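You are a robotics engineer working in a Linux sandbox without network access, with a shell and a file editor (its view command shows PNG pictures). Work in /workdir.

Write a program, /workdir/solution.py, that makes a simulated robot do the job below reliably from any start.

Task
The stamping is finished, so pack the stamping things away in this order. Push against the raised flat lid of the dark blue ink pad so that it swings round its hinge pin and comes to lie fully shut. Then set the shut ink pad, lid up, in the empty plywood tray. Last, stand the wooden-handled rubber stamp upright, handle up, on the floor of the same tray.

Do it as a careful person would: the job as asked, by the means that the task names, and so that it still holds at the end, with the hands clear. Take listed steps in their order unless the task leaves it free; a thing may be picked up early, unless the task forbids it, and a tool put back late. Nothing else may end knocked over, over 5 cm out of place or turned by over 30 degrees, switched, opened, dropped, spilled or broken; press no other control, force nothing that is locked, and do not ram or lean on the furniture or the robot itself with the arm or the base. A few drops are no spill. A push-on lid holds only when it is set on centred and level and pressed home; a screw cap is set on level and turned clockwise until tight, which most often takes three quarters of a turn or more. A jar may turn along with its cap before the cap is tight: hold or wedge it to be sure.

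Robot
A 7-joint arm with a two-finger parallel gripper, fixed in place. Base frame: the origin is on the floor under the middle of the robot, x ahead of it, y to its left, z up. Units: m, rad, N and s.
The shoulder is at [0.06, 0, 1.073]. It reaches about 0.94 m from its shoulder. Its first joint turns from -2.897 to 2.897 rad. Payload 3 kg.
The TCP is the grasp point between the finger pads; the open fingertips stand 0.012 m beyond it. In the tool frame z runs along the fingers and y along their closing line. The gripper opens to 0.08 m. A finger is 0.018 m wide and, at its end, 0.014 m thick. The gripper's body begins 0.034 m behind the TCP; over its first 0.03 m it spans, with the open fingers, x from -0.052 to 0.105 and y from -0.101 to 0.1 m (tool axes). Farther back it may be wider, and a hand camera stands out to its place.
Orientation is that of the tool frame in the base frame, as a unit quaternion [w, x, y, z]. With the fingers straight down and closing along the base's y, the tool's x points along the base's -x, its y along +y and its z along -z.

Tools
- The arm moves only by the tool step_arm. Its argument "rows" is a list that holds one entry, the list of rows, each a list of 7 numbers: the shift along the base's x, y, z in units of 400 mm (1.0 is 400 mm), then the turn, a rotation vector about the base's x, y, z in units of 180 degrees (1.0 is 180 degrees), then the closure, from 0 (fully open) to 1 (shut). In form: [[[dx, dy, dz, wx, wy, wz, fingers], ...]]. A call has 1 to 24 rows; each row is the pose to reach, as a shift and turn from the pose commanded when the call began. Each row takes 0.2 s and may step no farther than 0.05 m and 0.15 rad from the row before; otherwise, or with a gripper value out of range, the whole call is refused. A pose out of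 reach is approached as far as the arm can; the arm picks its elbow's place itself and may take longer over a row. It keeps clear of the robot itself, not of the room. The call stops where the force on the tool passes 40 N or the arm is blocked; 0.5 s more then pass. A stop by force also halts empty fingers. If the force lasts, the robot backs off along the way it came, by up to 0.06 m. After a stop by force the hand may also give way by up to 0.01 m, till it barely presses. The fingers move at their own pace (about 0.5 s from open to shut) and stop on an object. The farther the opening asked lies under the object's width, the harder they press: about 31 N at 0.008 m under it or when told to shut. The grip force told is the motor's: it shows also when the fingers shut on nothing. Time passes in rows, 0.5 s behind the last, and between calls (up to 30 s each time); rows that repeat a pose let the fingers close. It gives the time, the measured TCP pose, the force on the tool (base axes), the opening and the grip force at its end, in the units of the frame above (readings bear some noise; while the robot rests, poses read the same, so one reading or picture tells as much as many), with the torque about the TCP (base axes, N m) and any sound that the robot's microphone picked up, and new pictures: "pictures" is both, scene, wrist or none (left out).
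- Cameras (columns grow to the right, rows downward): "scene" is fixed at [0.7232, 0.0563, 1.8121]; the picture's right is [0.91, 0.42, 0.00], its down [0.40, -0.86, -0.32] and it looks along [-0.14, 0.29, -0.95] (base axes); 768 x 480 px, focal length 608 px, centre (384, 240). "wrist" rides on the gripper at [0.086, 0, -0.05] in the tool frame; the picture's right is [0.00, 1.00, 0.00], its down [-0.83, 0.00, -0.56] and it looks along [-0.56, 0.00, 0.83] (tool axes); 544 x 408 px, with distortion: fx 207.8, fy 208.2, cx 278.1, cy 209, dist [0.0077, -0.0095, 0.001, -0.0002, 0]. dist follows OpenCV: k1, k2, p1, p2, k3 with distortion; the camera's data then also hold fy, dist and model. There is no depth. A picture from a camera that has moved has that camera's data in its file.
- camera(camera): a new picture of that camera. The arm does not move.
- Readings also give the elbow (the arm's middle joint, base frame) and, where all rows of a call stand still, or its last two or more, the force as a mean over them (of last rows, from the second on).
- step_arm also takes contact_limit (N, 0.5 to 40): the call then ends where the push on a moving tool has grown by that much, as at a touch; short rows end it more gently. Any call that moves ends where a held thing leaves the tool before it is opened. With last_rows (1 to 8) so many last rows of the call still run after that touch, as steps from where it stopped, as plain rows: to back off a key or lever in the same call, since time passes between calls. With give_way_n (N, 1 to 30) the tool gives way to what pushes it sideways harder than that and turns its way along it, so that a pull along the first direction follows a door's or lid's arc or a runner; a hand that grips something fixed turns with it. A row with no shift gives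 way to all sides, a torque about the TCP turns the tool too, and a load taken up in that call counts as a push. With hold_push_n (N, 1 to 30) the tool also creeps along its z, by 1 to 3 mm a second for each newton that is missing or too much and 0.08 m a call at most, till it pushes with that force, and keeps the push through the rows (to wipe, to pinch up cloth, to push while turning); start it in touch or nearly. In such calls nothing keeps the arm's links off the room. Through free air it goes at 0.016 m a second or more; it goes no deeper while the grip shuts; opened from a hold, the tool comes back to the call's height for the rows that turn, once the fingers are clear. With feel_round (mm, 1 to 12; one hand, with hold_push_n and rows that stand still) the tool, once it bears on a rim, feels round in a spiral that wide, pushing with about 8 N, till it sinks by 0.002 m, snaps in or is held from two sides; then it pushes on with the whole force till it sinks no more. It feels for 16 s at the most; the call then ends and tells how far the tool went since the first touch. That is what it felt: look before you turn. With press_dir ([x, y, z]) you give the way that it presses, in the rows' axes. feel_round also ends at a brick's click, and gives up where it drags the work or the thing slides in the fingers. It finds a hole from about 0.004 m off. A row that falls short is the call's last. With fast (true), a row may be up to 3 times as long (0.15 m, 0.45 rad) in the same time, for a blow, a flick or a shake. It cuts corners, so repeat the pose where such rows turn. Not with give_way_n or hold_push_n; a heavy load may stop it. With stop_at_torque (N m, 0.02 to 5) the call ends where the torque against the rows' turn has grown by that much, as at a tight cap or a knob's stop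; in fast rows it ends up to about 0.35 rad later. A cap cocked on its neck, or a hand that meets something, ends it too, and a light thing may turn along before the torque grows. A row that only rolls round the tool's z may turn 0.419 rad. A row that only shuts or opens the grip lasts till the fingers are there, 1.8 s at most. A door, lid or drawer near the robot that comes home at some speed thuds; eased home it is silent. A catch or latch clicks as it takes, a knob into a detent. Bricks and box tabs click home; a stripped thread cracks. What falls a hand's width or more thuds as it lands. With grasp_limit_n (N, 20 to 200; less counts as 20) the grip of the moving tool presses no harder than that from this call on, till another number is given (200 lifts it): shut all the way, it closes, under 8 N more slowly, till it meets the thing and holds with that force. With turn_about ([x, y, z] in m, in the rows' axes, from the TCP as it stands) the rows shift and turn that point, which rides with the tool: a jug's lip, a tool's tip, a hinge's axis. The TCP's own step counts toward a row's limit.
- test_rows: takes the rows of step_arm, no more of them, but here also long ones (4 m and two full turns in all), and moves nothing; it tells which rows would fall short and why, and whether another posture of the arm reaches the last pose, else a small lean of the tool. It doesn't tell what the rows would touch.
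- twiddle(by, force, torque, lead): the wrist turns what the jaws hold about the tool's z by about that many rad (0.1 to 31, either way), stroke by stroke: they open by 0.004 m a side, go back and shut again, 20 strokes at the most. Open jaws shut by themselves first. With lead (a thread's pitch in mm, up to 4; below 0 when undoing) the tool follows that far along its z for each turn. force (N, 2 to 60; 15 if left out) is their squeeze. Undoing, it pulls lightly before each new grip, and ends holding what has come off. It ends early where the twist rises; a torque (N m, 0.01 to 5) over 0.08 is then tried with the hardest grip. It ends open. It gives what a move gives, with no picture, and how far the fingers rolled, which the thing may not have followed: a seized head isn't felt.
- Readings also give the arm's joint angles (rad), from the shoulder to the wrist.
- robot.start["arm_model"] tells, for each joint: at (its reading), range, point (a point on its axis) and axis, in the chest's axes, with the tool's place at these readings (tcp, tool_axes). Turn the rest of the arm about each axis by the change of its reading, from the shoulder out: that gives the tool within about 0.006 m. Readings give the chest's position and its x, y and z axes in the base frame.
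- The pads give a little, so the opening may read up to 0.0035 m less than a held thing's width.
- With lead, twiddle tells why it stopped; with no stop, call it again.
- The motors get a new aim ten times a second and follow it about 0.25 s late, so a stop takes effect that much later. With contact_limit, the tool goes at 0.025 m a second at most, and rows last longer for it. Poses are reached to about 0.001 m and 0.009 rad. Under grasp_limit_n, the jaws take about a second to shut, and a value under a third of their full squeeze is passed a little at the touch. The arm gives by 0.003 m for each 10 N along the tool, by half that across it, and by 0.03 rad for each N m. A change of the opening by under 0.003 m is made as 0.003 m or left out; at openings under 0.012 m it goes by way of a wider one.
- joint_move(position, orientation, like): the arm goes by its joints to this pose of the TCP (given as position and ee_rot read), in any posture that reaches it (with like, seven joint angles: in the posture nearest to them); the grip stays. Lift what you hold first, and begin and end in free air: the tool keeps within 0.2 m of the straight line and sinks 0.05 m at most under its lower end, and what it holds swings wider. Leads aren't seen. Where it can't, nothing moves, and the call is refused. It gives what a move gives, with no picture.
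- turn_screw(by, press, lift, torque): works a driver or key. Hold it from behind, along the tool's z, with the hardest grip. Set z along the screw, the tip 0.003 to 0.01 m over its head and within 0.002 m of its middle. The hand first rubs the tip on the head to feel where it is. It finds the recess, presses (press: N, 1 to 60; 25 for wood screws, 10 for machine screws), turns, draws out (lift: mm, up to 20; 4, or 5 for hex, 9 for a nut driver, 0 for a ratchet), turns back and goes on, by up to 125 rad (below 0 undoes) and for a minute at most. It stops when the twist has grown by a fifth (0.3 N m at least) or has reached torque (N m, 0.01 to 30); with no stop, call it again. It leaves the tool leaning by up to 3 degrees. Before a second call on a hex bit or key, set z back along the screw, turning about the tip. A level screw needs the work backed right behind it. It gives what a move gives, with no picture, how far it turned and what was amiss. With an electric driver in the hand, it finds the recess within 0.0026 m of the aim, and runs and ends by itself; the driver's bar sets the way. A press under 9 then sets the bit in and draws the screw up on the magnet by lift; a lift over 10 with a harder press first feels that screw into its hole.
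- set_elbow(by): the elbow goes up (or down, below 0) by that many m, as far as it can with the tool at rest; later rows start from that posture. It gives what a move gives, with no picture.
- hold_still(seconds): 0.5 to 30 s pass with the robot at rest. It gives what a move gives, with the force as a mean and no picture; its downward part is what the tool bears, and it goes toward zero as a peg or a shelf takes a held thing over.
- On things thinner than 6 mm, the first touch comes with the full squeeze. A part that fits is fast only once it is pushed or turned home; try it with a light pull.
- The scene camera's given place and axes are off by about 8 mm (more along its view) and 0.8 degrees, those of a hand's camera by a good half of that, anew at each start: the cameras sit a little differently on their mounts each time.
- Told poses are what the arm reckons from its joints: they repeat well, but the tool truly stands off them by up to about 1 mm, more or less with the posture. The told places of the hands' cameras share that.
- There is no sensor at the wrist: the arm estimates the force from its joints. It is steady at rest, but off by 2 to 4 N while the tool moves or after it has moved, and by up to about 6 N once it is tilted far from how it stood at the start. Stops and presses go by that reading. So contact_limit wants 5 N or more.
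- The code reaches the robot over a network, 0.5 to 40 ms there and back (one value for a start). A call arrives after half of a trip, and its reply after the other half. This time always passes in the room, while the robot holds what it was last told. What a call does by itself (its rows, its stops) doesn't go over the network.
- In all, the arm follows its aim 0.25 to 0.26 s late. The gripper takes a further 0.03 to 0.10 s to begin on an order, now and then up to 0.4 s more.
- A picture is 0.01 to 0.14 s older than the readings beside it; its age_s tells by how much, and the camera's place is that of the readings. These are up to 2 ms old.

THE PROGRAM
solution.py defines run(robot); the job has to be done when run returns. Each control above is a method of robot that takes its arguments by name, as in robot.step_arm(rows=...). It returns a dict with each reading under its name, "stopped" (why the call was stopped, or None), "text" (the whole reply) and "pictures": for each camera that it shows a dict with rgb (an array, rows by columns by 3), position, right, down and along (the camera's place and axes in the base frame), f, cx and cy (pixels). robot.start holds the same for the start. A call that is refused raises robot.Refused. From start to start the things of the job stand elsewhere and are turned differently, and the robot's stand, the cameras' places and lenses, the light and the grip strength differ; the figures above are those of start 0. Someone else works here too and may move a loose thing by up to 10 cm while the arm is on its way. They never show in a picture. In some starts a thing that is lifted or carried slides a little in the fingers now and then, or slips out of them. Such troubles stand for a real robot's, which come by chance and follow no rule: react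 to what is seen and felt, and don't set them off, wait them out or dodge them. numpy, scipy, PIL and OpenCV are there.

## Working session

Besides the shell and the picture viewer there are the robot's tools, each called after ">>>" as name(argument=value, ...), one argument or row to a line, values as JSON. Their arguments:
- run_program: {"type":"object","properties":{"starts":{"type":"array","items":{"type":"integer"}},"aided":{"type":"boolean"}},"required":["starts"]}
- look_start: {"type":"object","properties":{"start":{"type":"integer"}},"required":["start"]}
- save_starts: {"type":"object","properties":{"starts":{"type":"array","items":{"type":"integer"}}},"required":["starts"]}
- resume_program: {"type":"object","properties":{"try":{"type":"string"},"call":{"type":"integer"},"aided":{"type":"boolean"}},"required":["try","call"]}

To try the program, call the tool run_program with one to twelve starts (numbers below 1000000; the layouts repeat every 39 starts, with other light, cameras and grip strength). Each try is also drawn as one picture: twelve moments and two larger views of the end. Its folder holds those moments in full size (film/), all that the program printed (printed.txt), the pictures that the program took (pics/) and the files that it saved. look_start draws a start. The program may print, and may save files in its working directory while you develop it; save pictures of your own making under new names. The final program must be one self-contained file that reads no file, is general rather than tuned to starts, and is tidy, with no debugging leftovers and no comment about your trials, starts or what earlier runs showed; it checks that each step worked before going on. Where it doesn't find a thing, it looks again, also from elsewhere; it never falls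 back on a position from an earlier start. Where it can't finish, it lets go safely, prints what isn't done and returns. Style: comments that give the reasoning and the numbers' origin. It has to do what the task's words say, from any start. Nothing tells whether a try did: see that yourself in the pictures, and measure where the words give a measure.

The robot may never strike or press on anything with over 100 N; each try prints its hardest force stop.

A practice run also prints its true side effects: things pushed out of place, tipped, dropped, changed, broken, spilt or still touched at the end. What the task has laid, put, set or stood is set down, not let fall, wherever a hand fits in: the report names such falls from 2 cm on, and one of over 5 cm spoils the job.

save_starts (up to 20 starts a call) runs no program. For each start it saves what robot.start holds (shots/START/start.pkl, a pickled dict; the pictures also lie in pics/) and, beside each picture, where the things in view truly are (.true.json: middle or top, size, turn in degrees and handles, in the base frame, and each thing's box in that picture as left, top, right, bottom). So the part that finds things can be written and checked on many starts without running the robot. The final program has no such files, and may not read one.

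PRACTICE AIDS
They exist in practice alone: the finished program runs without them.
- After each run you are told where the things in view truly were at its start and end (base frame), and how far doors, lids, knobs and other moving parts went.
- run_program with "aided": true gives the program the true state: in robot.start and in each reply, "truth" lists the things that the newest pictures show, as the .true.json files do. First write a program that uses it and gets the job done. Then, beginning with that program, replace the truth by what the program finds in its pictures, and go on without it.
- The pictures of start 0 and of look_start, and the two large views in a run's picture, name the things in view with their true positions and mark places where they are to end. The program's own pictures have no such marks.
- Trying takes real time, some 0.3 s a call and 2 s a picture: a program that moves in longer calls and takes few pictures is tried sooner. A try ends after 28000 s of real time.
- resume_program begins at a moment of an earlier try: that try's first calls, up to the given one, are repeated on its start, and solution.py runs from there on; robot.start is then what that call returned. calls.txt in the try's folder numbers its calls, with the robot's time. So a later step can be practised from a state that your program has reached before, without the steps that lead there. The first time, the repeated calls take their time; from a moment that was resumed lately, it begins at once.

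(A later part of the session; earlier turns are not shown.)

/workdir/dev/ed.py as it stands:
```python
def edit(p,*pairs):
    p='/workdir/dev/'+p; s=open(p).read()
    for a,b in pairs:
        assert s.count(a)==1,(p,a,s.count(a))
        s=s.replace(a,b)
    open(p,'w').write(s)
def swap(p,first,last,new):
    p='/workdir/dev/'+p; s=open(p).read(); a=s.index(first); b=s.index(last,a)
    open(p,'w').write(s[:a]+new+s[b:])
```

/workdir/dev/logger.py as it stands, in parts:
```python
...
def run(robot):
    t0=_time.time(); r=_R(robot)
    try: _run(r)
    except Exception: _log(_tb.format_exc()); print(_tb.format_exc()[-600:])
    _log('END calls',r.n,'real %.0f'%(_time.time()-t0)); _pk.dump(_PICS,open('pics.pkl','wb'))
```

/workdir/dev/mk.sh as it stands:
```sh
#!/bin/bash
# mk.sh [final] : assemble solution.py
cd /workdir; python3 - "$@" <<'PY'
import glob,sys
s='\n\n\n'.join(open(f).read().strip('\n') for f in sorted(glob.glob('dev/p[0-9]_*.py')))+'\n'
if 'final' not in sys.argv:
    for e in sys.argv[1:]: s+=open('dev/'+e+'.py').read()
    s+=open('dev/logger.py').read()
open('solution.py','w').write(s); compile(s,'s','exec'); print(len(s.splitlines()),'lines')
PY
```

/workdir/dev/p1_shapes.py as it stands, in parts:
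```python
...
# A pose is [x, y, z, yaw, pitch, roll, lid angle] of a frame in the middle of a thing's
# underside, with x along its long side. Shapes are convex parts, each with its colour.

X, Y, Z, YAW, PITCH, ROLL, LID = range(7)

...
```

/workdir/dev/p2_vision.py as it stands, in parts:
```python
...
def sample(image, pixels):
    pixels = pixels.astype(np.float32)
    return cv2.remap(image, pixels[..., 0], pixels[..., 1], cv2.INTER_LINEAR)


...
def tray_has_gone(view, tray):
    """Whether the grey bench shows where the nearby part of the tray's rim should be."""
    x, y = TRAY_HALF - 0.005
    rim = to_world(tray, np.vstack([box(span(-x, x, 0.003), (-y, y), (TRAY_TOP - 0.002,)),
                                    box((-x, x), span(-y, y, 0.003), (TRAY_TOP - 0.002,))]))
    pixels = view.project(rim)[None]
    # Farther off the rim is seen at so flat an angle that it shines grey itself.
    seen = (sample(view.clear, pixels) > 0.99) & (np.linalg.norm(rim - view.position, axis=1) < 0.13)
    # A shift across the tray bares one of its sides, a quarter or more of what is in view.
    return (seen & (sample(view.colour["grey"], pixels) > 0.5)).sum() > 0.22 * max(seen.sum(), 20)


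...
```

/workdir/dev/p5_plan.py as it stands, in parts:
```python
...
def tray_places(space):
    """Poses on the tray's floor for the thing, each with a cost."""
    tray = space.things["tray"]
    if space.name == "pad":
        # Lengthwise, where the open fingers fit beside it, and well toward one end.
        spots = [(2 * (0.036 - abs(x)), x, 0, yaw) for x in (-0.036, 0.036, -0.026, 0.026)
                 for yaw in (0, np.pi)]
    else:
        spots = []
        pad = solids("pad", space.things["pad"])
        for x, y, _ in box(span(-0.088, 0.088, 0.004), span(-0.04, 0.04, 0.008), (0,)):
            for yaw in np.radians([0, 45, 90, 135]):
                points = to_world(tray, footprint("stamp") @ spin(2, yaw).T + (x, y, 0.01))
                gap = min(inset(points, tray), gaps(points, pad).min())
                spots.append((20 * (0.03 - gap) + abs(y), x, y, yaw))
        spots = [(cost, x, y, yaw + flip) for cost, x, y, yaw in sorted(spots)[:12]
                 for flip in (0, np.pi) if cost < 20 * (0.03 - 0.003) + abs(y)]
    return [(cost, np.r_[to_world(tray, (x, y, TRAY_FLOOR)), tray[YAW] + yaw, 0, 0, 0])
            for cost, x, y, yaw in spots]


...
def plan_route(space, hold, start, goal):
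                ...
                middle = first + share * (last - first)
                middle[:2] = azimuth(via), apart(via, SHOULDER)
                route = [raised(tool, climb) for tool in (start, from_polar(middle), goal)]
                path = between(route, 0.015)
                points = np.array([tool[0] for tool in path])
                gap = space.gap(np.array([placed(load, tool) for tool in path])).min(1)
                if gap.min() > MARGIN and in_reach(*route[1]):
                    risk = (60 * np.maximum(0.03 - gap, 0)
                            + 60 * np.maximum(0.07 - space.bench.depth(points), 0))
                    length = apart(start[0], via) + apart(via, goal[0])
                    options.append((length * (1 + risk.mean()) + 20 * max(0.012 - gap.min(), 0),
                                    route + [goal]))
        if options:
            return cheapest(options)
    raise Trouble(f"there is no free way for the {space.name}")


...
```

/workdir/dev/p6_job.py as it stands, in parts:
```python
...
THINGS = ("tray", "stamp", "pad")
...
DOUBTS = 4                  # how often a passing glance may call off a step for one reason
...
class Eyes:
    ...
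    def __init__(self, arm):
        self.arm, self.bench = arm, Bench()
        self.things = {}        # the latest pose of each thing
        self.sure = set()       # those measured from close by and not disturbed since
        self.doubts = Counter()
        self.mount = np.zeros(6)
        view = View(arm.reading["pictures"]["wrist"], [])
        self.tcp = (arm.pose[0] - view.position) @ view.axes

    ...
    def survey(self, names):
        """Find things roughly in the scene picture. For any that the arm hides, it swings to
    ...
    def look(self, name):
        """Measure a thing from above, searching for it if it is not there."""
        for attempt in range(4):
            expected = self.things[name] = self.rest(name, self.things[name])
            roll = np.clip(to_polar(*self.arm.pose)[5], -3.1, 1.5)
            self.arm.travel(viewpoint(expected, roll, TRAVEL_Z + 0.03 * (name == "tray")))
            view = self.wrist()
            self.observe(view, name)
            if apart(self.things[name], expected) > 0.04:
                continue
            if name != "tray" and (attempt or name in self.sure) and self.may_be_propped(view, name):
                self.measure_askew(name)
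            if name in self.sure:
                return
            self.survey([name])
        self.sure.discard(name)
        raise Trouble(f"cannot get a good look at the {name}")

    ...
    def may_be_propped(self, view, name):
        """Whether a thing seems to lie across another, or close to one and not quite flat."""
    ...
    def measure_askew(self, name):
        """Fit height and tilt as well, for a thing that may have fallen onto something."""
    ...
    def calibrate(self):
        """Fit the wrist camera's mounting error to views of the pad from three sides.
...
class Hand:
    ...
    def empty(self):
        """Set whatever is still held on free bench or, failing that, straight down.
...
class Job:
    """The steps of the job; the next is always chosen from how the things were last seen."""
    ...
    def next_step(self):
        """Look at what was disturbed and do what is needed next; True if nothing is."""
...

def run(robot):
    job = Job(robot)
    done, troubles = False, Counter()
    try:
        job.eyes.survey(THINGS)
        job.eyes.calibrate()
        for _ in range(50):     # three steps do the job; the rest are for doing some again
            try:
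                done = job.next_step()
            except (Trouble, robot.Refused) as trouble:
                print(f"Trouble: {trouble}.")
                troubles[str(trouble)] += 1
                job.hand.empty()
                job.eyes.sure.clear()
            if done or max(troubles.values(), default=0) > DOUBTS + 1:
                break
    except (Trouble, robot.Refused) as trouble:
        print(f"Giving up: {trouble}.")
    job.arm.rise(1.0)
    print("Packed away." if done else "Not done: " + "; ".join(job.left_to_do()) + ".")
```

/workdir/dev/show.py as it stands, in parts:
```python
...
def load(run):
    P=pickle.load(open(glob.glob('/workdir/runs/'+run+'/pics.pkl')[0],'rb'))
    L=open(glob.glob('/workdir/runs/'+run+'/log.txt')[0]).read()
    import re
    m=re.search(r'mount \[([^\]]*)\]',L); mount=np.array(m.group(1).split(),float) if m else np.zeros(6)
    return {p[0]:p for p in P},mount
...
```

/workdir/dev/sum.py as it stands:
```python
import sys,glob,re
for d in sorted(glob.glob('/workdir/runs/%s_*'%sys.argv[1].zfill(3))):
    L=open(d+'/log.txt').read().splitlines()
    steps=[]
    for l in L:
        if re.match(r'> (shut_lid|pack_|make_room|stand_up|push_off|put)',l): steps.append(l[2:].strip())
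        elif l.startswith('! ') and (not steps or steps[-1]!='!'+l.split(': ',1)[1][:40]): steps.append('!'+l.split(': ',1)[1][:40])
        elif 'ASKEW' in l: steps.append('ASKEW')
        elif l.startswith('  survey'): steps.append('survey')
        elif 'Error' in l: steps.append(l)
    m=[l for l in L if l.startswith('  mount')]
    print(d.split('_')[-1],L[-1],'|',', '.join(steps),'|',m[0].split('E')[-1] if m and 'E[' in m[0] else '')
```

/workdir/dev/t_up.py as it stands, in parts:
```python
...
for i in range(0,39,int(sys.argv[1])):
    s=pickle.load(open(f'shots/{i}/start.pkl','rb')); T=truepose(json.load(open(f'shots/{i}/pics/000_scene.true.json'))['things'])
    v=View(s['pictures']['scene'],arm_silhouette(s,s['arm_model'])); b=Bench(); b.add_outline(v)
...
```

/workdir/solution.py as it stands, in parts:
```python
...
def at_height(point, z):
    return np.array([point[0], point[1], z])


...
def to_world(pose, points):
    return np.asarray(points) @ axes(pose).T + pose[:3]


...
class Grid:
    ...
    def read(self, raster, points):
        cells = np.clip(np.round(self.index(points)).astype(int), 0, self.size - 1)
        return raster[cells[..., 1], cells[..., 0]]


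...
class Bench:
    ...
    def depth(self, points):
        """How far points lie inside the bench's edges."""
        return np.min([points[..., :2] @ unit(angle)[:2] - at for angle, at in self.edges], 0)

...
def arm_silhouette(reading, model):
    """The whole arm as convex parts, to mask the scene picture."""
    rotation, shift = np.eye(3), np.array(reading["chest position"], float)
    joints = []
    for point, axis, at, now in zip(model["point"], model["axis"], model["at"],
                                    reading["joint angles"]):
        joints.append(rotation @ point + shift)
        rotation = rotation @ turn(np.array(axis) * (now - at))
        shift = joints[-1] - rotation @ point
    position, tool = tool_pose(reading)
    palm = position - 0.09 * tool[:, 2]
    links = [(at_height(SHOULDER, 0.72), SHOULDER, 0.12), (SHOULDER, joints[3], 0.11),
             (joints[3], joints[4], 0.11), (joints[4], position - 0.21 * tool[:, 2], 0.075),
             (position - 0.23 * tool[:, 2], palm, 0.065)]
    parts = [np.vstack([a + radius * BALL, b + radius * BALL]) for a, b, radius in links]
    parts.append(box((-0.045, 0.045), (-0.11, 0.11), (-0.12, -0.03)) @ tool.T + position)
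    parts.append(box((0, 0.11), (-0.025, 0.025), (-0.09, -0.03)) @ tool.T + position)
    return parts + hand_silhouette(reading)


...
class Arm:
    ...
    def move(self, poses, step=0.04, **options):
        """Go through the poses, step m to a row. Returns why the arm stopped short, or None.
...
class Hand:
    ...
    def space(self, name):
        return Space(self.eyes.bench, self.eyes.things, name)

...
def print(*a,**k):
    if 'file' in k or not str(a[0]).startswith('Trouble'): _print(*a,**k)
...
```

>>> run_program(
  starts=[115,116,156,158,160,162,164,166,168,170],
  aided=true,
)

```text
start 115: the program ran to its end; ended at 266 s after 168 calls; force stops 0; side effects: none; picture: runs/015_start115/film.png
truly, at the start (base frame, m): lid of the ink pad middle [0.512, 0.668, 0.806], turned to 105.0 degrees (shut 0.0, open 180.0); ink pad middle [0.495, 0.623, 0.767], turned -20.0 degrees; plywood tray top [0.047, 0.614, 0.765], turned 18.0 degrees; rubber stamp middle [0.333, 0.757, 0.795], turned -136.0 degrees; plywood tray middle [0.047, 0.614, 0.771], turned 18.0 degrees
truly, at the end (base frame, m): lid of the ink pad middle [0.079, 0.621, 0.781], turned to -0.0 degrees (shut 0.0, open 180.0); ink pad middle [0.079, 0.621, 0.772], turned 17.0 degrees; plywood tray top [0.047, 0.614, 0.765], turned 18.0 degrees; rubber stamp middle [-0.017, 0.598, 0.8], turned 108.0 degrees; plywood tray middle [0.047, 0.614, 0.771], turned 18.0 degrees; padauk pipe bowl middle [0.067, 0.913, 0.776], turned -85.0 degrees; oblong dish middle [0.095, 0.928, 0.769], turned 2.0 degrees; pat of beeswax middle [0.177, 0.919, 0.769], turned -35.0 degrees; padauk pipe stem middle [0.128, 0.952, 0.776], turned 176.0 degrees; paper towel middle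 [0.065, 0.965, 0.76], its own corners [[-0.185, 0.825, 0.761], [0.315, 0.825, 0.762], [0.315, 1.105, 0.763], [-0.185, 1.105, 0.76]], 100% lying open; blue polishing cloth middle [0.07, 0.98, 0.773], its own corners [[0.051, 0.949, 0.767], [0.098, 0.96, 0.77], [0.089, 1.006, 0.765], [0.041, 0.999, 0.768]], 94% lying open; bloodwood pipe stem middle [-0.137, 0.929, 0.794], turned 63.0 degrees; bloodwood pipe bowl middle [-0.137, 0.929, 0.778], turned 63.0 degrees
truly, parts that move: lid of the ink pad turns from 0 (shut) to 180 (open) degrees: 105 at the start, -0 to 105 on the way, -0 at the end; switch of the buffer turns from -12 (shut) to 12 (open) degrees: -12 at the start, -12 to -12 on the way, -12 at the end; wheels of the buffer turns from 0 (shut) to 360 (open) degrees: 0 at the start, 0 to 0 on the way, 0 at the end
Packed away.

start 116: the program ran to its end; ended at 184 s after 116 calls; force stops 0; side effects: none; picture: runs/015_start116/film.png
truly, at the start (base frame, m): lid of the ink pad middle [0.765, 0.195, 0.806], turned to 105.0 degrees (shut 0.0, open 180.0); ink pad middle [0.718, 0.206, 0.767], turned -103.0 degrees; plywood tray top [0.165, 0.622, 0.765], turned 54.0 degrees; rubber stamp middle [0.529, 0.345, 0.795], turned -124.0 degrees
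truly, at the end (base frame, m): lid of the ink pad middle [0.188, 0.651, 0.781], turned to -0.0 degrees (shut 0.0, open 180.0); ink pad middle [0.188, 0.651, 0.772], turned -126.0 degrees; plywood tray top [0.165, 0.622, 0.765], turned 54.0 degrees; rubber stamp middle [0.132, 0.571, 0.8], turned -38.0 degrees; plywood tray middle [0.165, 0.622, 0.771], turned 54.0 degrees; bloodwood pipe stem middle [0.348, 0.825, 0.794], turned 18.0 degrees; rubber ring middle [0.36, 0.814, 0.785]; bloodwood pipe bowl middle [0.348, 0.825, 0.778], turned 18.0 degrees; walnut pipe stem middle [0.409, 0.852, 0.795], turned 10.0 degrees; padauk pipe bowl middle [0.48, 0.669, 0.776], turned -130.0 degrees; rubber ring middle [0.419, 0.839, 0.785]; walnut pipe bowl middle [0.409, 0.852, 0.779], turned 10.0 degrees; order list middle [0.38, 0.901, 0.761], its own corners [[0.206, 0.868, 0.76], [0.369, 0.725, 0.761], [0.553, 0.935, 0.76], [0.391, 1.077, 0.76]], 100% lying open; oblong dish middle [0.511, 0.66, 0.769], turned -43.0 degrees; maple pipe stem middle [0.453, 0.87, 0.794], turned 17.0 degrees; paper towel middle [0.516, 0.707, 0.76], its own corners [[0.24, 0.785, 0.761], [0.594, 0.432, 0.762], [0.792, 0.63, 0.763], [0.438, 0.983, 0.76]], 100% lying open
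truly, parts that move: lid of the ink pad turns from 0 (shut) to 180 (open) degrees: 105 at the start, -0 to 105 on the way, -0 at the end; switch of the buffer turns from -12 (shut) to 12 (open) degrees: -12 at the start, -12 to -12 on the way, -12 at the end; left eye shield of the buffer turns from 0 (shut) to 95 (open) degrees: -0 at the start, -0 to -0 on the way, -0 at the end; wheels of the buffer turns from 0 (shut) to 360 (open) degrees: 0 at the start, 0 to 0 on the way, 0 at the end
Packed away.

start 156: the program ran to its end; ended at 164 s after 100 calls; force stops 0; side effects: none; picture: runs/015_start156/film.png
truly, at the start (base frame, m): lid of the ink pad middle [0.911, 0.2, 0.806], turned to 105.0 degrees (shut 0.0, open 180.0); ink pad middle [0.863, 0.191, 0.767], turned -79.0 degrees; plywood tray top [0.432, 0.52, 0.765], turned 95.0 degrees; rubber stamp middle [0.75, 0.289, 0.795], turned 73.0 degrees; plywood tray middle [0.432, 0.52, 0.771], turned 95.0 degrees
truly, at the end (base frame, m): lid of the ink pad middle [0.436, 0.486, 0.781], turned to -0.0 degrees (shut 0.0, open 180.0); ink pad middle [0.436, 0.486, 0.772], turned -85.0 degrees; plywood tray top [0.432, 0.52, 0.765], turned 95.0 degrees; rubber stamp middle [0.432, 0.579, 0.8], turned -176.0 degrees; plywood tray middle [0.432, 0.52, 0.771], turned 95.0 degrees; padauk pipe bowl middle [0.657, 0.633, 0.776], turned -130.0 degrees; oblong dish middle [0.688, 0.625, 0.769], turned -43.0 degrees; rubber ring middle [0.537, 0.778, 0.785]; bloodwood pipe stem middle [0.525, 0.789, 0.794], turned 18.0 degrees; pat of beeswax middle [0.74, 0.56, 0.769], turned -80.0 degrees; bloodwood pipe bowl middle [0.525, 0.789, 0.778], turned 18.0 degrees; padauk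 pipe stem middle [0.728, 0.617, 0.776], turned 131.0 degrees; paper towel middle [0.693, 0.672, 0.76], its own corners [[0.417, 0.75, 0.761], [0.771, 0.396, 0.762], [0.969, 0.594, 0.763], [0.615, 0.948, 0.76]], 100% lying open; blue polishing cloth middle [0.707, 0.678, 0.773], its own corners [[0.672, 0.671, 0.767], [0.713, 0.645, 0.77], [0.738, 0.684, 0.765], [0.7, 0.713, 0.768]], 94% lying open
truly, parts that move: lid of the ink pad turns from 0 (shut) to 180 (open) degrees: 105 at the start, -0 to 105 on the way, -0 at the end; switch of the buffer turns from -12 (shut) to 12 (open) degrees: -12 at the start, -12 to -12 on the way, -12 at the end; left eye shield of the buffer turns from 0 (shut) to 95 (open) degrees: -0 at the start, -0 to -0 on the way, -0 at the end; wheels of the buffer turns from 0 (shut) to 360 (open) degrees: 0 at the start, 0 to 0 on the way, 0 at the end; right eye shield of the buffer turns from 0 (shut) to 95 (open) degrees: -0 at the start, -0 to -0 on the way, -0 at the end
Packed away.

start 158: the program ran to its end; ended at 166 s after 107 calls; force stops 0; side effects: none; picture: runs/015_start158/film.png
truly, at the start (base frame, m): lid of the ink pad middle [0.492, 0.754, 0.806], turned to 105.0 degrees (shut 0.0, open 180.0); ink pad middle [0.514, 0.711, 0.767], turned 27.0 degrees; plywood tray top [0.068, 0.589, 0.765], turned 55.0 degrees; rubber stamp middle [0.411, 0.553, 0.795], turned 180.0 degrees
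truly, at the end (base frame, m): lid of the ink pad middle [0.09, 0.618, 0.781], turned to -0.0 degrees (shut 0.0, open 180.0); ink pad middle [0.09, 0.618, 0.772], turned 56.0 degrees; plywood tray top [0.068, 0.589, 0.765], turned 55.0 degrees; rubber stamp middle [0.036, 0.538, 0.8], turned 145.0 degrees; plywood tray middle [0.068, 0.589, 0.771], turned 55.0 degrees; pat of beeswax middle [0.077, 0.869, 0.769], turned -35.0 degrees; padauk pipe bowl middle [-0.033, 0.863, 0.776], turned -85.0 degrees; oblong dish middle [-0.005, 0.878, 0.769], turned 2.0 degrees; padauk pipe stem middle [0.028, 0.902, 0.776], turned 176.0 degrees; paper towel middle [-0.035, 0.915, 0.76], its own corners [[-0.285, 0.775, 0.761], [0.215, 0.775, 0.762], [0.215, 1.055, 0.763], [-0.285, 1.055, 0.76]], 100% lying open; blue polishing cloth middle [-0.03, 0.93, 0.773], its own corners [[-0.049, 0.899, 0.767], [-0.002, 0.91, 0.77], [-0.011, 0.956, 0.765], [-0.059, 0.949, 0.768]], 94% lying open; rubber ring middle [0.014, 0.959, 0.762]; lid middle [0.275, 0.935, 0.78], turned 12.0 degrees; tin of paste wax middle [0.275, 0.935, 0.77], turned 12.0 degrees; rubber ring middle [0.029, 0.982, 0.762]
truly, parts that move: lid of the ink pad turns from 0 (shut) to 180 (open) degrees: 105 at the start, -0 to 105 on the way, -0 at the end; switch of the buffer turns from -12 (shut) to 12 (open) degrees: -12 at the start, -12 to -12 on the way, -12 at the end; wheels of the buffer turns from 0 (shut) to 360 (open) degrees: 0 at the start, 0 to 0 on the way, 0 at the end; right eye shield of the buffer turns from 0 (shut) to 95 (open) degrees: -0 at the start, -0 to -0 on the way, -0 at the end
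Packed away.

start 160: the program ran to its end; ended at 156 s after 103 calls; force stops 0; side effects: none; picture: runs/015_start160/film.png
truly, at the start (base frame, m): lid of the ink pad middle [0.646, 0.18, 0.806], turned to 105.0 degrees (shut 0.0, open 180.0); ink pad middle [0.635, 0.133, 0.767], turned -13.0 degrees; plywood tray top [0.284, 0.549, 0.765], turned 33.0 degrees; rubber stamp middle [0.64, 0.398, 0.795], turned 133.0 degrees; plywood tray middle [0.284, 0.549, 0.771], turned 33.0 degrees
truly, at the end (base frame, m): lid of the ink pad middle [0.316, 0.573, 0.781], turned to -0.0 degrees (shut 0.0, open 180.0); ink pad middle [0.316, 0.573, 0.772], turned 32.0 degrees; plywood tray top [0.284, 0.549, 0.765], turned 33.0 degrees; rubber stamp middle [0.238, 0.516, 0.8], turned 123.0 degrees; plywood tray middle [0.284, 0.549, 0.771], turned 33.0 degrees; bloodwood pipe stem middle [0.454, 0.789, 0.794], turned 18.0 degrees; bloodwood pipe bowl middle [0.454, 0.789, 0.778], turned 18.0 degrees; padauk pipe bowl middle [0.586, 0.633, 0.776], turned -130.0 degrees; walnut pipe stem middle [0.515, 0.816, 0.795], turned 10.0 degrees; oblong dish middle [0.617, 0.625, 0.769], turned -43.0 degrees; walnut pipe bowl middle [0.515, 0.816, 0.779], turned 10.0 degrees; paper towel middle [0.622, 0.672, 0.76], its own corners [[0.347, 0.75, 0.761], [0.7, 0.396, 0.762], [0.898, 0.594, 0.763], [0.545, 0.948, 0.76]], 100% lying open; blue polishing cloth middle [0.636, 0.678, 0.773], its own corners [[0.601, 0.671, 0.767], [0.643, 0.645, 0.77], [0.668, 0.684, 0.765], [0.629, 0.713, 0.768]], 94% lying open; padauk pipe stem middle [0.658, 0.617, 0.776], turned 131.0 degrees; maple pipe stem middle [0.56, 0.835, 0.794], turned 17.0 degrees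; order list middle [0.486, 0.866, 0.761], its own corners [[0.313, 0.832, 0.76], [0.475, 0.69, 0.761], [0.659, 0.899, 0.76], [0.497, 1.042, 0.76]], 100% lying open
truly, parts that move: lid of the ink pad turns from 0 (shut) to 180 (open) degrees: 105 at the start, -0 to 105 on the way, -0 at the end
Packed away.

start 162: the program ran to its end; ended at 286 s after 193 calls; force stops 0; side effects: none; picture: runs/015_start162/film.png
truly, at the start (base frame, m): lid of the ink pad middle [0.523, 0.549, 0.806], turned to 105.0 degrees (shut 0.0, open 180.0); ink pad middle [0.562, 0.52, 0.767], turned 53.0 degrees; plywood tray top [0.023, 0.586, 0.765], turned 8.0 degrees; rubber stamp middle [0.252, 0.545, 0.795], turned -59.0 degrees; plywood tray middle [0.023, 0.586, 0.771], turned 8.0 degrees; padauk pipe bowl middle [0.067, 0.813, 0.776], turned -85.0 degrees; pat of beeswax middle [0.177, 0.819, 0.769], turned -35.0 degrees; oblong dish middle [0.095, 0.828, 0.769], turned 2.0 degrees; padauk pipe stem middle [0.128, 0.852, 0.776], turned 176.0 degrees; paper towel middle [0.065, 0.865, 0.76], its own corners [[-0.185, 0.725, 0.761], [0.315, 0.725, 0.762], [0.315, 1.005, 0.763], [-0.185, 1.005, 0.76]], 100% lying open; blue polishing cloth middle [0.07, 0.88, 0.773], its own corners [[0.051, 0.849, 0.767], [0.098, 0.86, 0.77], [0.089, 0.906, 0.765], [0.041, 0.899, 0.768]], 94% lying open
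truly, at the end (base frame, m): lid of the ink pad middle [0.058, 0.591, 0.781], turned to -0.0 degrees (shut 0.0, open 180.0); ink pad middle [0.058, 0.591, 0.772], turned -172.0 degrees; plywood tray top [0.023, 0.586, 0.765], turned 8.0 degrees; rubber stamp middle [-0.037, 0.573, 0.8], turned -81.0 degrees; plywood tray middle [0.023, 0.586, 0.771], turned 8.0 degrees; padauk pipe bowl middle [0.067, 0.813, 0.776], turned -85.0 degrees; oblong dish middle [0.095, 0.828, 0.769], turned 2.0 degrees; pat of beeswax middle [0.177, 0.819, 0.769], turned -35.0 degrees; padauk pipe stem middle [0.129, 0.852, 0.776], turned 176.0 degrees; paper towel middle [0.065, 0.865, 0.76], its own corners [[-0.185, 0.725, 0.761], [0.315, 0.725, 0.763], [0.315, 1.005, 0.763], [-0.185, 1.005, 0.76]], 100% lying open; blue polishing cloth middle [0.07, 0.88, 0.773], its own corners [[0.051, 0.849, 0.767], [0.098, 0.86, 0.77], [0.089, 0.906, 0.765], [0.041, 0.899, 0.768]], 94% lying open; rubber ring middle [-0.12, 0.83, 0.785]; bloodwood pipe stem middle [-0.137, 0.829, 0.794], turned 63.0 degrees; bloodwood pipe bowl middle [-0.137, 0.829, 0.778], turned 63.0 degrees; rubber ring middle [-0.097, 0.89, 0.785]; walnut pipe stem middle [-0.113, 0.891, 0.795], turned 55.0 degrees
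truly, parts that move: lid of the ink pad turns from 0 (shut) to 180 (open) degrees: 105 at the start, -0 to 130.5 on the way, -0 at the end; switch of the buffer turns from -12 (shut) to 12 (open) degrees: -12 at the start, -12 to -12 on the way, -12 at the end; left eye shield of the buffer turns from 0 (shut) to 95 (open) degrees: -0 at the start, -0 to -0 on the way, -0 at the end; wheels of the buffer turns from 0 (shut) to 360 (open) degrees: 0 at the start, 0 to 0 on the way, 0 at the end
Packed away.

start 164: the program ran to its end; ended at 254 s after 206 calls; force stops 0; side effects: stamp tipped; stamp was dropped, not set down; picture: runs/015_start164/film.png
truly, at the start (base frame, m): lid of the ink pad middle [0.887, 0.247, 0.806], turned to 105.0 degrees (shut 0.0, open 180.0); ink pad middle [0.909, 0.203, 0.767], turned 27.0 degrees; plywood tray top [0.44, 0.526, 0.765], turned -5.0 degrees; rubber stamp middle [0.624, 0.288, 0.795], turned 156.0 degrees
truly, at the end (base frame, m): lid of the ink pad middle [0.476, 0.524, 0.781], turned to -0.0 degrees (shut 0.0, open 180.0); ink pad middle [0.476, 0.524, 0.772], turned -5.0 degrees; plywood tray top [0.44, 0.526, 0.765], turned -5.0 degrees; rubber stamp middle [0.112, 0.163, 0.059], turned -138.0 degrees
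truly, parts that move: lid of the ink pad turns from 0 (shut) to 180 (open) degrees: 105 at the start, -0 to 105 on the way, -0 at the end; switch of the buffer turns from -12 (shut) to 12 (open) degrees: -12 at the start, -12 to -12 on the way, -12 at the end; left eye shield of the buffer turns from 0 (shut) to 95 (open) degrees: -0 at the start, -0 to -0 on the way, -0 at the end; wheels of the buffer turns from 0 (shut) to 360 (open) degrees: 0 at the start, 0 to 0 on the way, 0 at the end; right eye shield of the buffer turns from 0 (shut) to 95 (open) degrees: -0 at the start, -0 to -0 on the way, -0 at the end
Not done: stand the stamp in the tray.

start 166: the program ran to its end; ended at 171 s after 106 calls; force stops 0; side effects: none; picture: runs/015_start166/film.png
truly, at the start (base frame, m): lid of the ink pad middle [0.828, 0.313, 0.806], turned to 105.0 degrees (shut 0.0, open 180.0); ink pad middle [0.834, 0.265, 0.767], turned 7.0 degrees; plywood tray top [0.382, 0.533, 0.765], turned 49.0 degrees; rubber stamp middle [0.716, 0.153, 0.795], turned 49.0 degrees
truly, at the end (base frame, m): lid of the ink pad middle [0.408, 0.56, 0.781], turned to -0.0 degrees (shut 0.0, open 180.0); ink pad middle [0.408, 0.56, 0.772], turned 49.0 degrees; plywood tray top [0.382, 0.533, 0.765], turned 49.0 degrees; rubber stamp middle [0.346, 0.484, 0.8], turned 139.0 degrees; plywood tray middle [0.382, 0.533, 0.771], turned 49.0 degrees; padauk pipe bowl middle [0.621, 0.669, 0.776], turned -130.0 degrees; bloodwood pipe stem middle [0.489, 0.825, 0.794], turned 18.0 degrees; rubber ring middle [0.502, 0.814, 0.785]; oblong dish middle [0.653, 0.66, 0.769], turned -43.0 degrees; bloodwood pipe bowl middle [0.489, 0.825, 0.778], turned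 18.0 degrees; padauk pipe stem middle [0.693, 0.653, 0.776], turned 131.0 degrees; paper towel middle [0.657, 0.707, 0.76], its own corners [[0.382, 0.785, 0.761], [0.735, 0.432, 0.762], [0.933, 0.63, 0.763], [0.579, 0.983, 0.76]], 100% lying open; pat of beeswax middle [0.704, 0.595, 0.769], turned -80.0 degrees; blue polishing cloth middle [0.671, 0.714, 0.773], its own corners [[0.636, 0.706, 0.767], [0.678, 0.68, 0.77], [0.703, 0.719, 0.765], [0.664, 0.749, 0.768]], 94% lying open; rubber ring middle [0.56, 0.839, 0.785]; walnut pipe stem middle [0.55, 0.852, 0.795], turned 10.0 degrees
truly, parts that move: lid of the ink pad turns from 0 (shut) to 180 (open) degrees: 105 at the start, -0 to 105 on the way, -0 at the end; switch of the buffer turns from -12 (shut) to 12 (open) degrees: -12 at the start, -12 to -12 on the way, -12 at the end; wheels of the buffer turns from 0 (shut) to 360 (open) degrees: 0 at the start, 0 to 0 on the way, 0 at the end; left eye shield of the buffer turns from 0 (shut) to 95 (open) degrees: -0 at the start, -0 to -0 on the way, -0 at the end; right eye shield of the buffer turns from 0 (shut) to 95 (open) degrees: -0 at the start, -0 to -0 on the way, -0 at the end
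Packed away.

start 168: the program ran to its end; ended at 199 s after 128 calls; force stops 0; side effects: none; picture: runs/015_start168/film.png
truly, at the start (base frame, m): lid of the ink pad middle [0.754, 0.163, 0.806], turned to 105.0 degrees (shut 0.0, open 180.0); ink pad middle [0.721, 0.127, 0.767], turned -42.0 degrees; plywood tray top [0.323, 0.46, 0.765], turned 132.0 degrees; rubber stamp middle [0.573, 0.176, 0.795], turned -38.0 degrees
truly, at the end (base frame, m): lid of the ink pad middle [0.347, 0.433, 0.781], turned to -0.0 degrees (shut 0.0, open 180.0); ink pad middle [0.347, 0.434, 0.772], turned -48.0 degrees; plywood tray top [0.323, 0.46, 0.765], turned 132.0 degrees; rubber stamp middle [0.286, 0.507, 0.8], turned 38.0 degrees; plywood tray middle [0.323, 0.46, 0.771], turned 132.0 degrees; padauk pipe bowl middle [0.551, 0.598, 0.776], turned -130.0 degrees; oblong dish middle [0.582, 0.589, 0.769], turned -43.0 degrees; pat of beeswax middle [0.633, 0.524, 0.769], turned -80.0 degrees; padauk pipe stem middle [0.622, 0.582, 0.776], turned 131.0 degrees; rubber ring middle [0.431, 0.743, 0.785]; bloodwood pipe stem middle [0.419, 0.754, 0.794], turned 18.0 degrees; paper towel middle [0.587, 0.636, 0.76], its own corners [[0.311, 0.714, 0.761], [0.665, 0.361, 0.762], [0.863, 0.559, 0.763], [0.509, 0.912, 0.76]], 100% lying open; bloodwood pipe bowl middle [0.419, 0.754, 0.778], turned 18.0 degrees; blue polishing cloth middle [0.601, 0.643, 0.773], its own corners [[0.566, 0.635, 0.767], [0.607, 0.609, 0.77], [0.632, 0.648, 0.765], [0.594, 0.678, 0.768]], 94% lying open; rubber ring middle [0.49, 0.769, 0.785]; walnut pipe stem middle [0.48, 0.781, 0.795], turned 10.0 degrees
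truly, parts that move: lid of the ink pad turns from 0 (shut) to 180 (open) degrees: 105 at the start, -0 to 105 on the way, -0 at the end; left eye shield of the buffer turns from 0 (shut) to 95 (open) degrees: -0 at the start, -0 to -0 on the way, -0 at the end; wheels of the buffer turns from 0 (shut) to 360 (open) degrees: 0 at the start, 0 to 0 on the way, 0 at the end; switch of the buffer turns from -12 (shut) to 12 (open) degrees: -12 at the start, -12 to -12 on the way, -12 at the end
Packed away.

start 170: the program ran to its end; ended at 235 s after 160 calls; force stops 0; side effects: none; picture: runs/015_start170/film.png
truly, at the start (base frame, m): lid of the ink pad middle [0.768, 0.135, 0.806], turned to 105.0 degrees (shut 0.0, open 180.0); ink pad middle [0.721, 0.148, 0.767], turned -106.0 degrees; plywood tray top [0.409, 0.469, 0.765], turned -72.0 degrees; rubber stamp middle [0.64, 0.288, 0.795], turned -149.0 degrees; plywood tray middle [0.409, 0.469, 0.771], turned -72.0 degrees
truly, at the end (base frame, m): lid of the ink pad middle [0.422, 0.436, 0.781], turned to -0.0 degrees (shut 0.0, open 180.0); ink pad middle [0.422, 0.436, 0.772], turned -73.0 degrees; plywood tray top [0.409, 0.469, 0.765], turned -72.0 degrees; rubber stamp middle [0.394, 0.528, 0.8], turned -163.0 degrees; plywood tray middle [0.409, 0.469, 0.771], turned -72.0 degrees; padauk pipe bowl middle [0.621, 0.598, 0.776], turned -130.0 degrees; oblong dish middle [0.653, 0.589, 0.769], turned -43.0 degrees; pat of beeswax middle [0.704, 0.525, 0.769], turned -80.0 degrees; padauk pipe stem middle [0.693, 0.582, 0.776], turned 131.0 degrees; rubber ring middle [0.502, 0.743, 0.785]; bloodwood pipe stem middle [0.489, 0.754, 0.794], turned 18.0 degrees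; paper towel middle [0.657, 0.637, 0.76], its own corners [[0.382, 0.714, 0.761], [0.735, 0.361, 0.762], [0.933, 0.559, 0.763], [0.58, 0.912, 0.76]], 100% lying open; bloodwood pipe bowl middle [0.489, 0.754, 0.778], turned 18.0 degrees; blue polishing cloth middle [0.671, 0.643, 0.773], its own corners [[0.636, 0.636, 0.767], [0.678, 0.61, 0.77], [0.703, 0.649, 0.765], [0.664, 0.678, 0.768]], 94% lying open; rubber ring middle [0.56, 0.769, 0.785]; walnut pipe stem middle [0.55, 0.781, 0.795], turned 10.0 degrees
truly, parts that move: lid of the ink pad turns from 0 (shut) to 180 (open) degrees: 105 at the start, -0 to 105 on the way, -0 at the end; switch of the buffer turns from -12 (shut) to 12 (open) degrees: -12 at the start, -12 to -12 on the way, -12 at the end
Packed away.
```

```bash
cd /workdir && python3 dev/sum.py 15 | cut -c1-330 | sed 's/END calls//; s/survey, shut_lid, //'; grep -v "     fit" runs/015_start164/log.txt | awk '/> pack_stamp/{f=1} f' | grep -v "tray(\|pad(" | sed -n 8,26p | cut -c1-130; echo; grep -v "     fit" runs/015_start162/log.txt | awk '/> shut_lid/{f=1} f' | sed -n 1,16p | cut -c1-130
```

```text
start115  168 real 462 | pack_pad, shut_lid, pack_stamp, !the stamp slipped out of the fingers, survey, ASKEW, pack_stamp, stand_up, put, !the stamp slipped out of the fingers, pack_stamp, stand_up, put, pack_stamp, stand_up, put, survey, pack_stamp | [-1.6 -0.9 0.0 y-0.3 L105.0]
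start116  116 real 340 | pack_pad, shut_lid, pack_stamp, !the stamp slipped out of the fingers, ASKEW, pack_stamp, stand_up, put, pack_stamp | [2.1 -0.7 0.0 y0.2 L105.0]
start156  100 real 280 | pack_pad, pack_pad, shut_lid, pack_stamp, !the stamp slipped out of the fingers, pack_stamp | [1.1 0.2 0.0 y-0.8 L105.0]
start158  107 real 305 | pack_pad, pack_pad, shut_lid, ASKEW, pack_stamp, !the stamp slipped out of the fingers, pack_stamp | [1.3 0.4 0.0 y0.1 L105.0]
start160  103 real 297 | pack_pad, shut_lid, ASKEW, pack_stamp, !the stamp slipped out of the fingers, ASKEW, pack_stamp | [0.1 1.7 0.0 y-0.4 L105.0]
start162  193 real 600 | shut_lid, pack_pad, pack_pad, !the pad slipped out of the fingers, shut_lid, pack_pad, !the lid has come ajar in the fingers, put, shut_lid, pack_pad, shut_lid, pack_stamp, !something is no longer where it was, ASKEW, pack_stamp, !the stamp slipped out of the fingers, ASKEW, pa
start164  206 real 540 | pack_pad, pack_pad, shut_lid, ASKEW, pack_stamp, !the stamp slipped out of the fingers, !cannot find the stamp | [-0.1 2.4 0.0 y-0.0 L105.0]
start166  106 real 300 | pack_pad, pack_pad, shut_lid, ASKEW, pack_stamp, !the stamp slipped out of the fingers, pack_stamp | [1.2 1.4 0.0 y0.0 L105.0]
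start168  128 real 366 | pack_pad, shut_lid, pack_stamp, !the stamp slipped out of the fingers, pack_stamp, stand_up, put, pack_stamp, stand_up, put, pack_stamp | [0.0 -0.2 0.0 y-0.1 L105.0]
start170  160 real 428 | pack_pad, !the lid has come ajar in the fingers, put, shut_lid, shut_lid, pack_pad, pack_pad, !the lid has come ajar in the fingers, put, shut_lid, pack_pad, shut_lid, pack_stamp | [-0.5 1.8 0.0 y-0.3 L105.0]
> straddle stamp
   #73 t122.6 step n3 p[0.6243 0.2903 0.8359] lean0 rho-1.70 q0.21,-1.59 F[-2.7  2.3  0.9] w0.0450  
   #74 t124.6 step n7 p[0.6248 0.2903 0.814 ] lean0 rho-1.72 q0.20,-1.58 F[-3.1 -1.   2.2] w0.0450 6 
   #75 t125.9 step n3 p[0.6247 0.2903 0.814 ] lean0 rho-1.72 q0.20,-1.58 F[-3.1 -0.9  1.9] w0.0241  
   #76 t127.4 step n4 p[0.6245 0.2903 0.8594] lean0 rho-1.72 q0.22,-1.60 F[-2.7  1.  -1.5] w0.0241  
   #77 t128.9 step n5 p[0.5827 0.3256 0.8587] lean0 rho-1.92 q0.29,-1.76 F[-2.2  0.3 -0.4] w0.0241  
   #78 t132.5 step n15 p[0.4257 0.4739 0.859 ] lean0 rho-2.81 q0.57,-2.52 F[-2.2  0.2 -0.6] w0.0360  
INJECT drop stamp gap -0.017
   #79 t133.6 step n3 p[0.4261 0.4748 0.9003] lean0 rho-2.81 q0.62,-2.56 F[-1.9 -0.8  0.4] w0.0360  
! pack_stamp: the stamp slipped out of the fingers
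> empty
> look tray
   #80 t134.7 step n3 p[0.4392 0.5258 0.9297] lean0 rho-2.80 q0.62,-2.56 F[-0.9  0.9 -0.8] w0.0800  
   #81 t135.8 set_ n0 p[0.4388 0.5261 0.93  ] lean0 rho-2.80 q0.45,-2.63 F[-0.7 -0.5  0.2] w0.0800  
> look stamp
   #83 t137.0 step n3 p[0.4265 0.475  0.8995] lean0 rho-2.80 q0.45,-2.63 F[-2.8  0.4 -0.3] w0.0800  
  obs#84 stamp(0.426 0.475 0.765 y-117 t0) E[314.1 311.8 741.0 y21.1 T90] unsure: stamp pad
   #86 t141.8 step n19 p[0.1208 0.597  1.0008] lean0 rho0.00 q0.38,0.07 F[-1.4 -0.5  0.4] w0.0800  
   #89 t144.4 step n8 p[0.3754 0.5103 0.9995] lean0 rho-0.00 q0.12,0.02 F[-2.1  1.1  0.8] w0.0800  

> shut_lid
   #13 t21.7 step n10 p[0.4995 0.5661 0.9007] lean0 rho-1.58 q0.13,-1.52 F[-0.1  0.3  0.4] w0.0799  
  obs#14 pad(0.561 0.519 0.760 y53 t0 l105.6) E[-0.8 -1.2 0.0 y-0.1 L105.0] unsure:
   #15 t23.3 step n3 p[0.4997 0.5662 0.9009] lean0 rho-1.58 q0.13,-1.53 F[-0.4  0.2  0.5] w0.0000  
   #16 t26.6 step n8 p[0.499  0.5659 0.8363] lean0 rho-1.58 q0.13,-1.51 F[0.5 0.5 1.1] w0.0000 8 
   #17 t31.8 step n20 p[0.5775 0.5072 0.8001] lean0 rho-1.72 q0.12,-1.65 F[0.2 0.6 0.9] w0.0000 12 
   #18 t32.6 step n1 p[0.5771 0.5074 0.8001] lean0 rho-1.72 q0.12,-1.65 F[0.4 0.7 0.9] w0.0000 12 
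   #19 t34.3 step n6 p[0.5786 0.5055 0.7802] lean0 rho-1.72 q0.12,-1.65 F[0.3 0.4 1.2] w0.0000 8 
> look pad
   #20 t36.0 step n6 p[0.5787 0.5056 0.901 ] lean0 rho-1.72 q0.12,-1.66 F[0.1 0.1 0.2] w0.0000  
   #21 t36.9 step n2 p[0.5615 0.5194 0.8995] lean0 rho-1.72 q0.13,-1.67 F[ 0.8 -0.1  1.7] w0.0799  
  obs#22 pad(0.666 0.568 0.760 y75 t0 l131.3) E[-0.4 -0.5 0.0 y-0.2 L130.5] unsure:
   #23 t38.6 step n4 p[0.6511 0.5544 0.9003] lean8 rho-1.72 q0.12,-1.68 F[0.  0.  1.6] w0.0799  
  obs#24 pad(0.665 0.569 0.760 y75 t0 l128.3) E[-1.4 -0.1 0.0 y0.2 L130.5] unsure:
> shut_lid
   #25 t40.6 step n6 p[0.5672 0.5947 0.9003] lean0 rho-2.01 q0.20,-1.95 F[-0.1  0.3  0.7] w0.0799  
```

```bash
cd /workdir && for s in 158 160 166; do grep -m1 -B26 ASKEW runs/015_start$s/log.txt | grep "obs#\|ASKEW\|n1 share.*pad" | cut -c1-130; done; echo; grep -B3 -A3 "  survey stamp" runs/015_start115/log.txt | grep "obs#\|survey" | cut -c1-120; grep -h "lean[3-9][0-9]" runs/015_*/log.txt | grep " 6 " | cut -c1-125
```

```text
     fit pad n1 share 0.69 tint,vis 0.92 1.00 pad(0.088 0.620 0.765 y55 t0 l-0.1) E[-1.7 2.4 0.0 y-0.8 L-0.0]
     fit pad n1 share 0.69 tint,vis 0.92 1.00 pad(0.088 0.620 0.765 y55 t0 l0.0) E[-1.7 2.4 0.0 y-0.7 L-0.0]
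  obs#61 pad(0.088 0.620 0.765 y55 t0 l-0.1) E[-1.7 2.4 0.0 y-0.8 L-0.0] unsure:
  ASKEW pad(0.091 0.619 0.765 y55 t0 l-0.4) E[1.0 0.6 0.0 y-0.7 L-0.0]
     fit pad n1 share 0.70 tint,vis 0.93 1.00 pad(0.314 0.577 0.765 y32 t0 l2.1) E[-2.0 4.3 0.0 y-1.0 L-0.0]
     fit pad n1 share 0.70 tint,vis 0.93 1.00 pad(0.314 0.577 0.765 y32 t0 l2.2) E[-2.0 4.3 0.0 y-1.0 L-0.0]
  obs#51 pad(0.314 0.577 0.765 y32 t0 l2.1) E[-2.0 4.3 0.0 y-1.0 L-0.0] unsure:
  ASKEW pad(0.316 0.574 0.765 y33 t0 l1.0) E[-0.3 0.9 0.0 y-0.5 L-0.0]
     fit pad n1 share 0.68 tint,vis 0.89 1.00 pad(0.406 0.562 0.765 y49 t0 l1.2) E[-1.7 2.3 0.0 y-0.4 L-0.0]
     fit pad n1 share 0.68 tint,vis 0.89 1.00 pad(0.406 0.562 0.765 y49 t0 l1.2) E[-1.7 2.3 0.0 y-0.4 L-0.0]
  obs#60 pad(0.406 0.562 0.765 y49 t0 l1.2) E[-1.7 2.3 0.0 y-0.4 L-0.0] unsure:
  ASKEW pad(0.409 0.560 0.765 y49 t0 l0.9) E[0.8 0.2 0.0 y-0.4 L-0.0]

  obs#70 stamp(0.088 0.671 0.765 y86 t0) E[36.3 -50.8 21.0 y24.7 T105] unsure: stamp pad
  survey stamp(0.102 0.713 0.773 y-113 t90) E[49.6 -8.7 29.0 y5.8 T105]
  obs#138 stamp(0.297 0.706 0.760 y180 t0) E[5.8 -48.1 0.0 y1.0] unsure: stamp
  survey stamp(0.308 0.763 0.760 y178 t0) E[17.0 9.3 0.0 y-0.8]
   #128 t205.9 step n7 p[0.2696 0.6732 0.7762] lean36 rho-2.76 q-0.38,-1.47 F[-0.3  0.6  0.8] w0.0378 6 
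   #134 t219.2 step n14 p[0.2967 0.7121 0.8203] lean44 rho-0.32 q0.48,-0.46 F[-0.5  1.6  2.5] w0.0227 6 r 13: TOUCH; the comm
   #90 t150.2 step n13 p[0.2781 0.4488 0.8179] lean55 rho0.57 q-0.15,0.21 F[-0.9 -1.9 -0.6] w0.0240 6 r 13: TOUCH; the comman
   #94 t151.1 step n7 p[0.5385 0.3515 0.776 ] lean36 rho-0.54 q-0.38,-0.49 F[1.6 1.7 0.2] w0.0381 6 
   #100 t164.1 step n14 p[0.51   0.2994 0.8166] lean45 rho-2.38 q0.10,-2.71 F[ 2.8 -0.3  0.7] w0.0238 6 r 13: TOUCH; the comm
```

```bash
cd /workdir && python3 - <<'E'
exec(open('dev/ed.py').read())
edit('p5_plan.py',
('''        # Lengthwise, where the open fingers fit beside it, and well toward one end.
        spots = [(2 * (0.036 - abs(x)), x, 0, yaw) for x in (-0.036, 0.036, -0.026, 0.026)
                 for yaw in (0, np.pi)]
''','''        # Lengthwise, where the open fingers fit beside it, and well toward one end. The end
        # farther from the bench's edge is left to the stamp, which could bounce off the bench.
        spots = [(space.bench.depth(to_world(tray, (x, 0, 0))) - 2 * abs(x), x, 0, yaw)
                 for x in (-0.036, 0.036, -0.026, 0.026) for yaw in (0, np.pi)]
'''),
('''                            + 60 * np.maximum(0.07 - space.bench.depth(points), 0))''',
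 '''                            + 40 * np.maximum(0.11 - space.bench.depth(points), 0))'''))
E
python3 dev/t_plan.py | awk '{for(i=1;i<=NF;i++) if($i=="climb") printf "%s:%s,%s ",$1,$(i+1),$(i+3)}'; echo; dev/mk.sh final; awk 'length>100{print FILENAME": "FNR": "length}' dev/p[0-9]*.py; python3 -m pyflakes solution.py 2>&1 | head; python3 - <<'E'
import re,ast
s=open('/workdir/solution.py').read(); t=ast.parse(s)
names=[n.name for n in ast.walk(t) if isinstance(n,(ast.FunctionDef,ast.ClassDef))]+[x.id for n in t.body if isinstance(n,ast.Assign) for g in n.targets for x in ast.walk(g) if isinstance(x,ast.Name)]
print([n for n in names if len(re.findall(r'\b'+n+r'\b',s))<2])
E
```

```text
0:36,0.49/0.47 1:36,0.47/0.36 2:36,0.43/0.41 3:36,0.84/0.77 4:36,0.56/0.55 5:36,0.26/0.26 6:36,0.59/0.51 7:36,0.69/0.62 8:36,0.58/0.53 9:36,0.53/0.51 10:36,0.45/0.45 11:36,0.57/0.57 12:36,0.53/0.48 13:36,0.53/0.53 14:36,0.47/0.42 15:36,0.49/0.49 16:36,0.59/0.55 17:36,0.25/0.24 18:36,0.61/0.61 19:36,0.74/0.74 20:36,0.74/0.65 21:36,0.50/0.48 22:36,0.59/0.58 23:36,0.61/0.53 24:36,0.80/0.79 25:36,0.27/0.27 26:36,0.65/0.56 27:36,0.32/0.32 29:36,0.41/0.34 30:36,0.44/0.38 31:36,0.43/0.43 32:36,0.48/0.47 33:36,0.52/0.40 34:36,0.68/0.68 36:36,0.50/0.44 37:36,0.50/0.48 38:36,0.73/0.69 
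1748 lines
dev/p2_vision.py: 260: 101
dev/p6_job.py: 124: 101
python3.13: No module named pyflakes
['X', 'Y']
```

```bash
cd /workdir && python3 - <<'E'
import pickle,json,numpy as np
C=[];Zs=[]
for i in range(40):
    s=pickle.load(open(f'shots/{i}/start.pkl','rb')); C.append(s['chest position']+s['position'])
    Zs+=[x['top'][2] for x in json.load(open(f'shots/{i}/pics/000_scene.true.json'))['things'] if x['name']=='plywood tray' and 'top' in x]
print(np.min(C,0),np.max(C,0),min(Zs),max(Zs))
exec(open('dev/ed.py').read())
edit('p1_shapes.py',("X, Y, Z, YAW, PITCH, ROLL, LID = range(7)","Z, YAW, PITCH, ROLL, LID = range(2, 7)"),
("# underside, with x along its long side. Shapes are convex parts, each with its colour.",
 "# underside, with x along its long side. Shapes are convex parts, each with its colour; the\n# numbers are the things' own measurements."))
edit('p2_vision.py',
("""    seen = (sample(view.clear, pixels) > 0.99) & (np.linalg.norm(rim - view.position, axis=1) < 0.13)
""","""    near = np.linalg.norm(rim - view.position, axis=1) < 0.13
    seen = near & (sample(view.clear, pixels) > 0.99)
"""))
edit('p6_job.py',
("""            if name != "tray" and (attempt or name in self.sure) and self.may_be_propped(view, name):
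                self.measure_askew(name)
""","""            # Propped up on something, it may not fit any flat pose even where it was found.
            located = name in self.sure or attempt > 0
            if located and name != "tray" and self.may_be_propped(view, name):
                self.measure_askew(name)
"""))
swap('p6_job.py',"def run(robot):","    print(\"Packed away.\"",'''def run(robot):
    job = Job(robot)
    done, troubles = False, Counter()
    try:
        job.eyes.survey(THINGS)
        job.eyes.calibrate()
        for _ in range(50):     # three steps do the job; the rest are for doing some again
            try:
                done = job.next_step()
            except (Trouble, robot.Refused) as trouble:
                print(f"Trouble: {trouble}.")
                troubles[str(trouble)] += 1
                job.hand.empty()
                job.eyes.sure.clear()
            if done or max(troubles.values(), default=0) > DOUBTS + 1:
                break
    except (Trouble, robot.Refused) as trouble:
        print(f"Giving up: {trouble}.")
    position, rotation = job.arm.pose
    job.arm.move([(at_height(position, max(position[2], 1.0)), rotation)], 0.025)
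''')
E
dev/mk.sh final; grep -n -i "trial\|start [0-9]\|debug\|earlier\|todo\|truth" solution.py; grep -n "open(" solution.py
```

```text
[-2.0000e-04 -2.0000e-04  1.0728e+00 -6.3500e-02 -2.7400e-01  9.7310e-01] [2.0000e-04 2.0000e-04 1.0732e+00 5.3540e-01 5.2030e-01 1.0812e+00] 0.765 0.765
1753 lines
```

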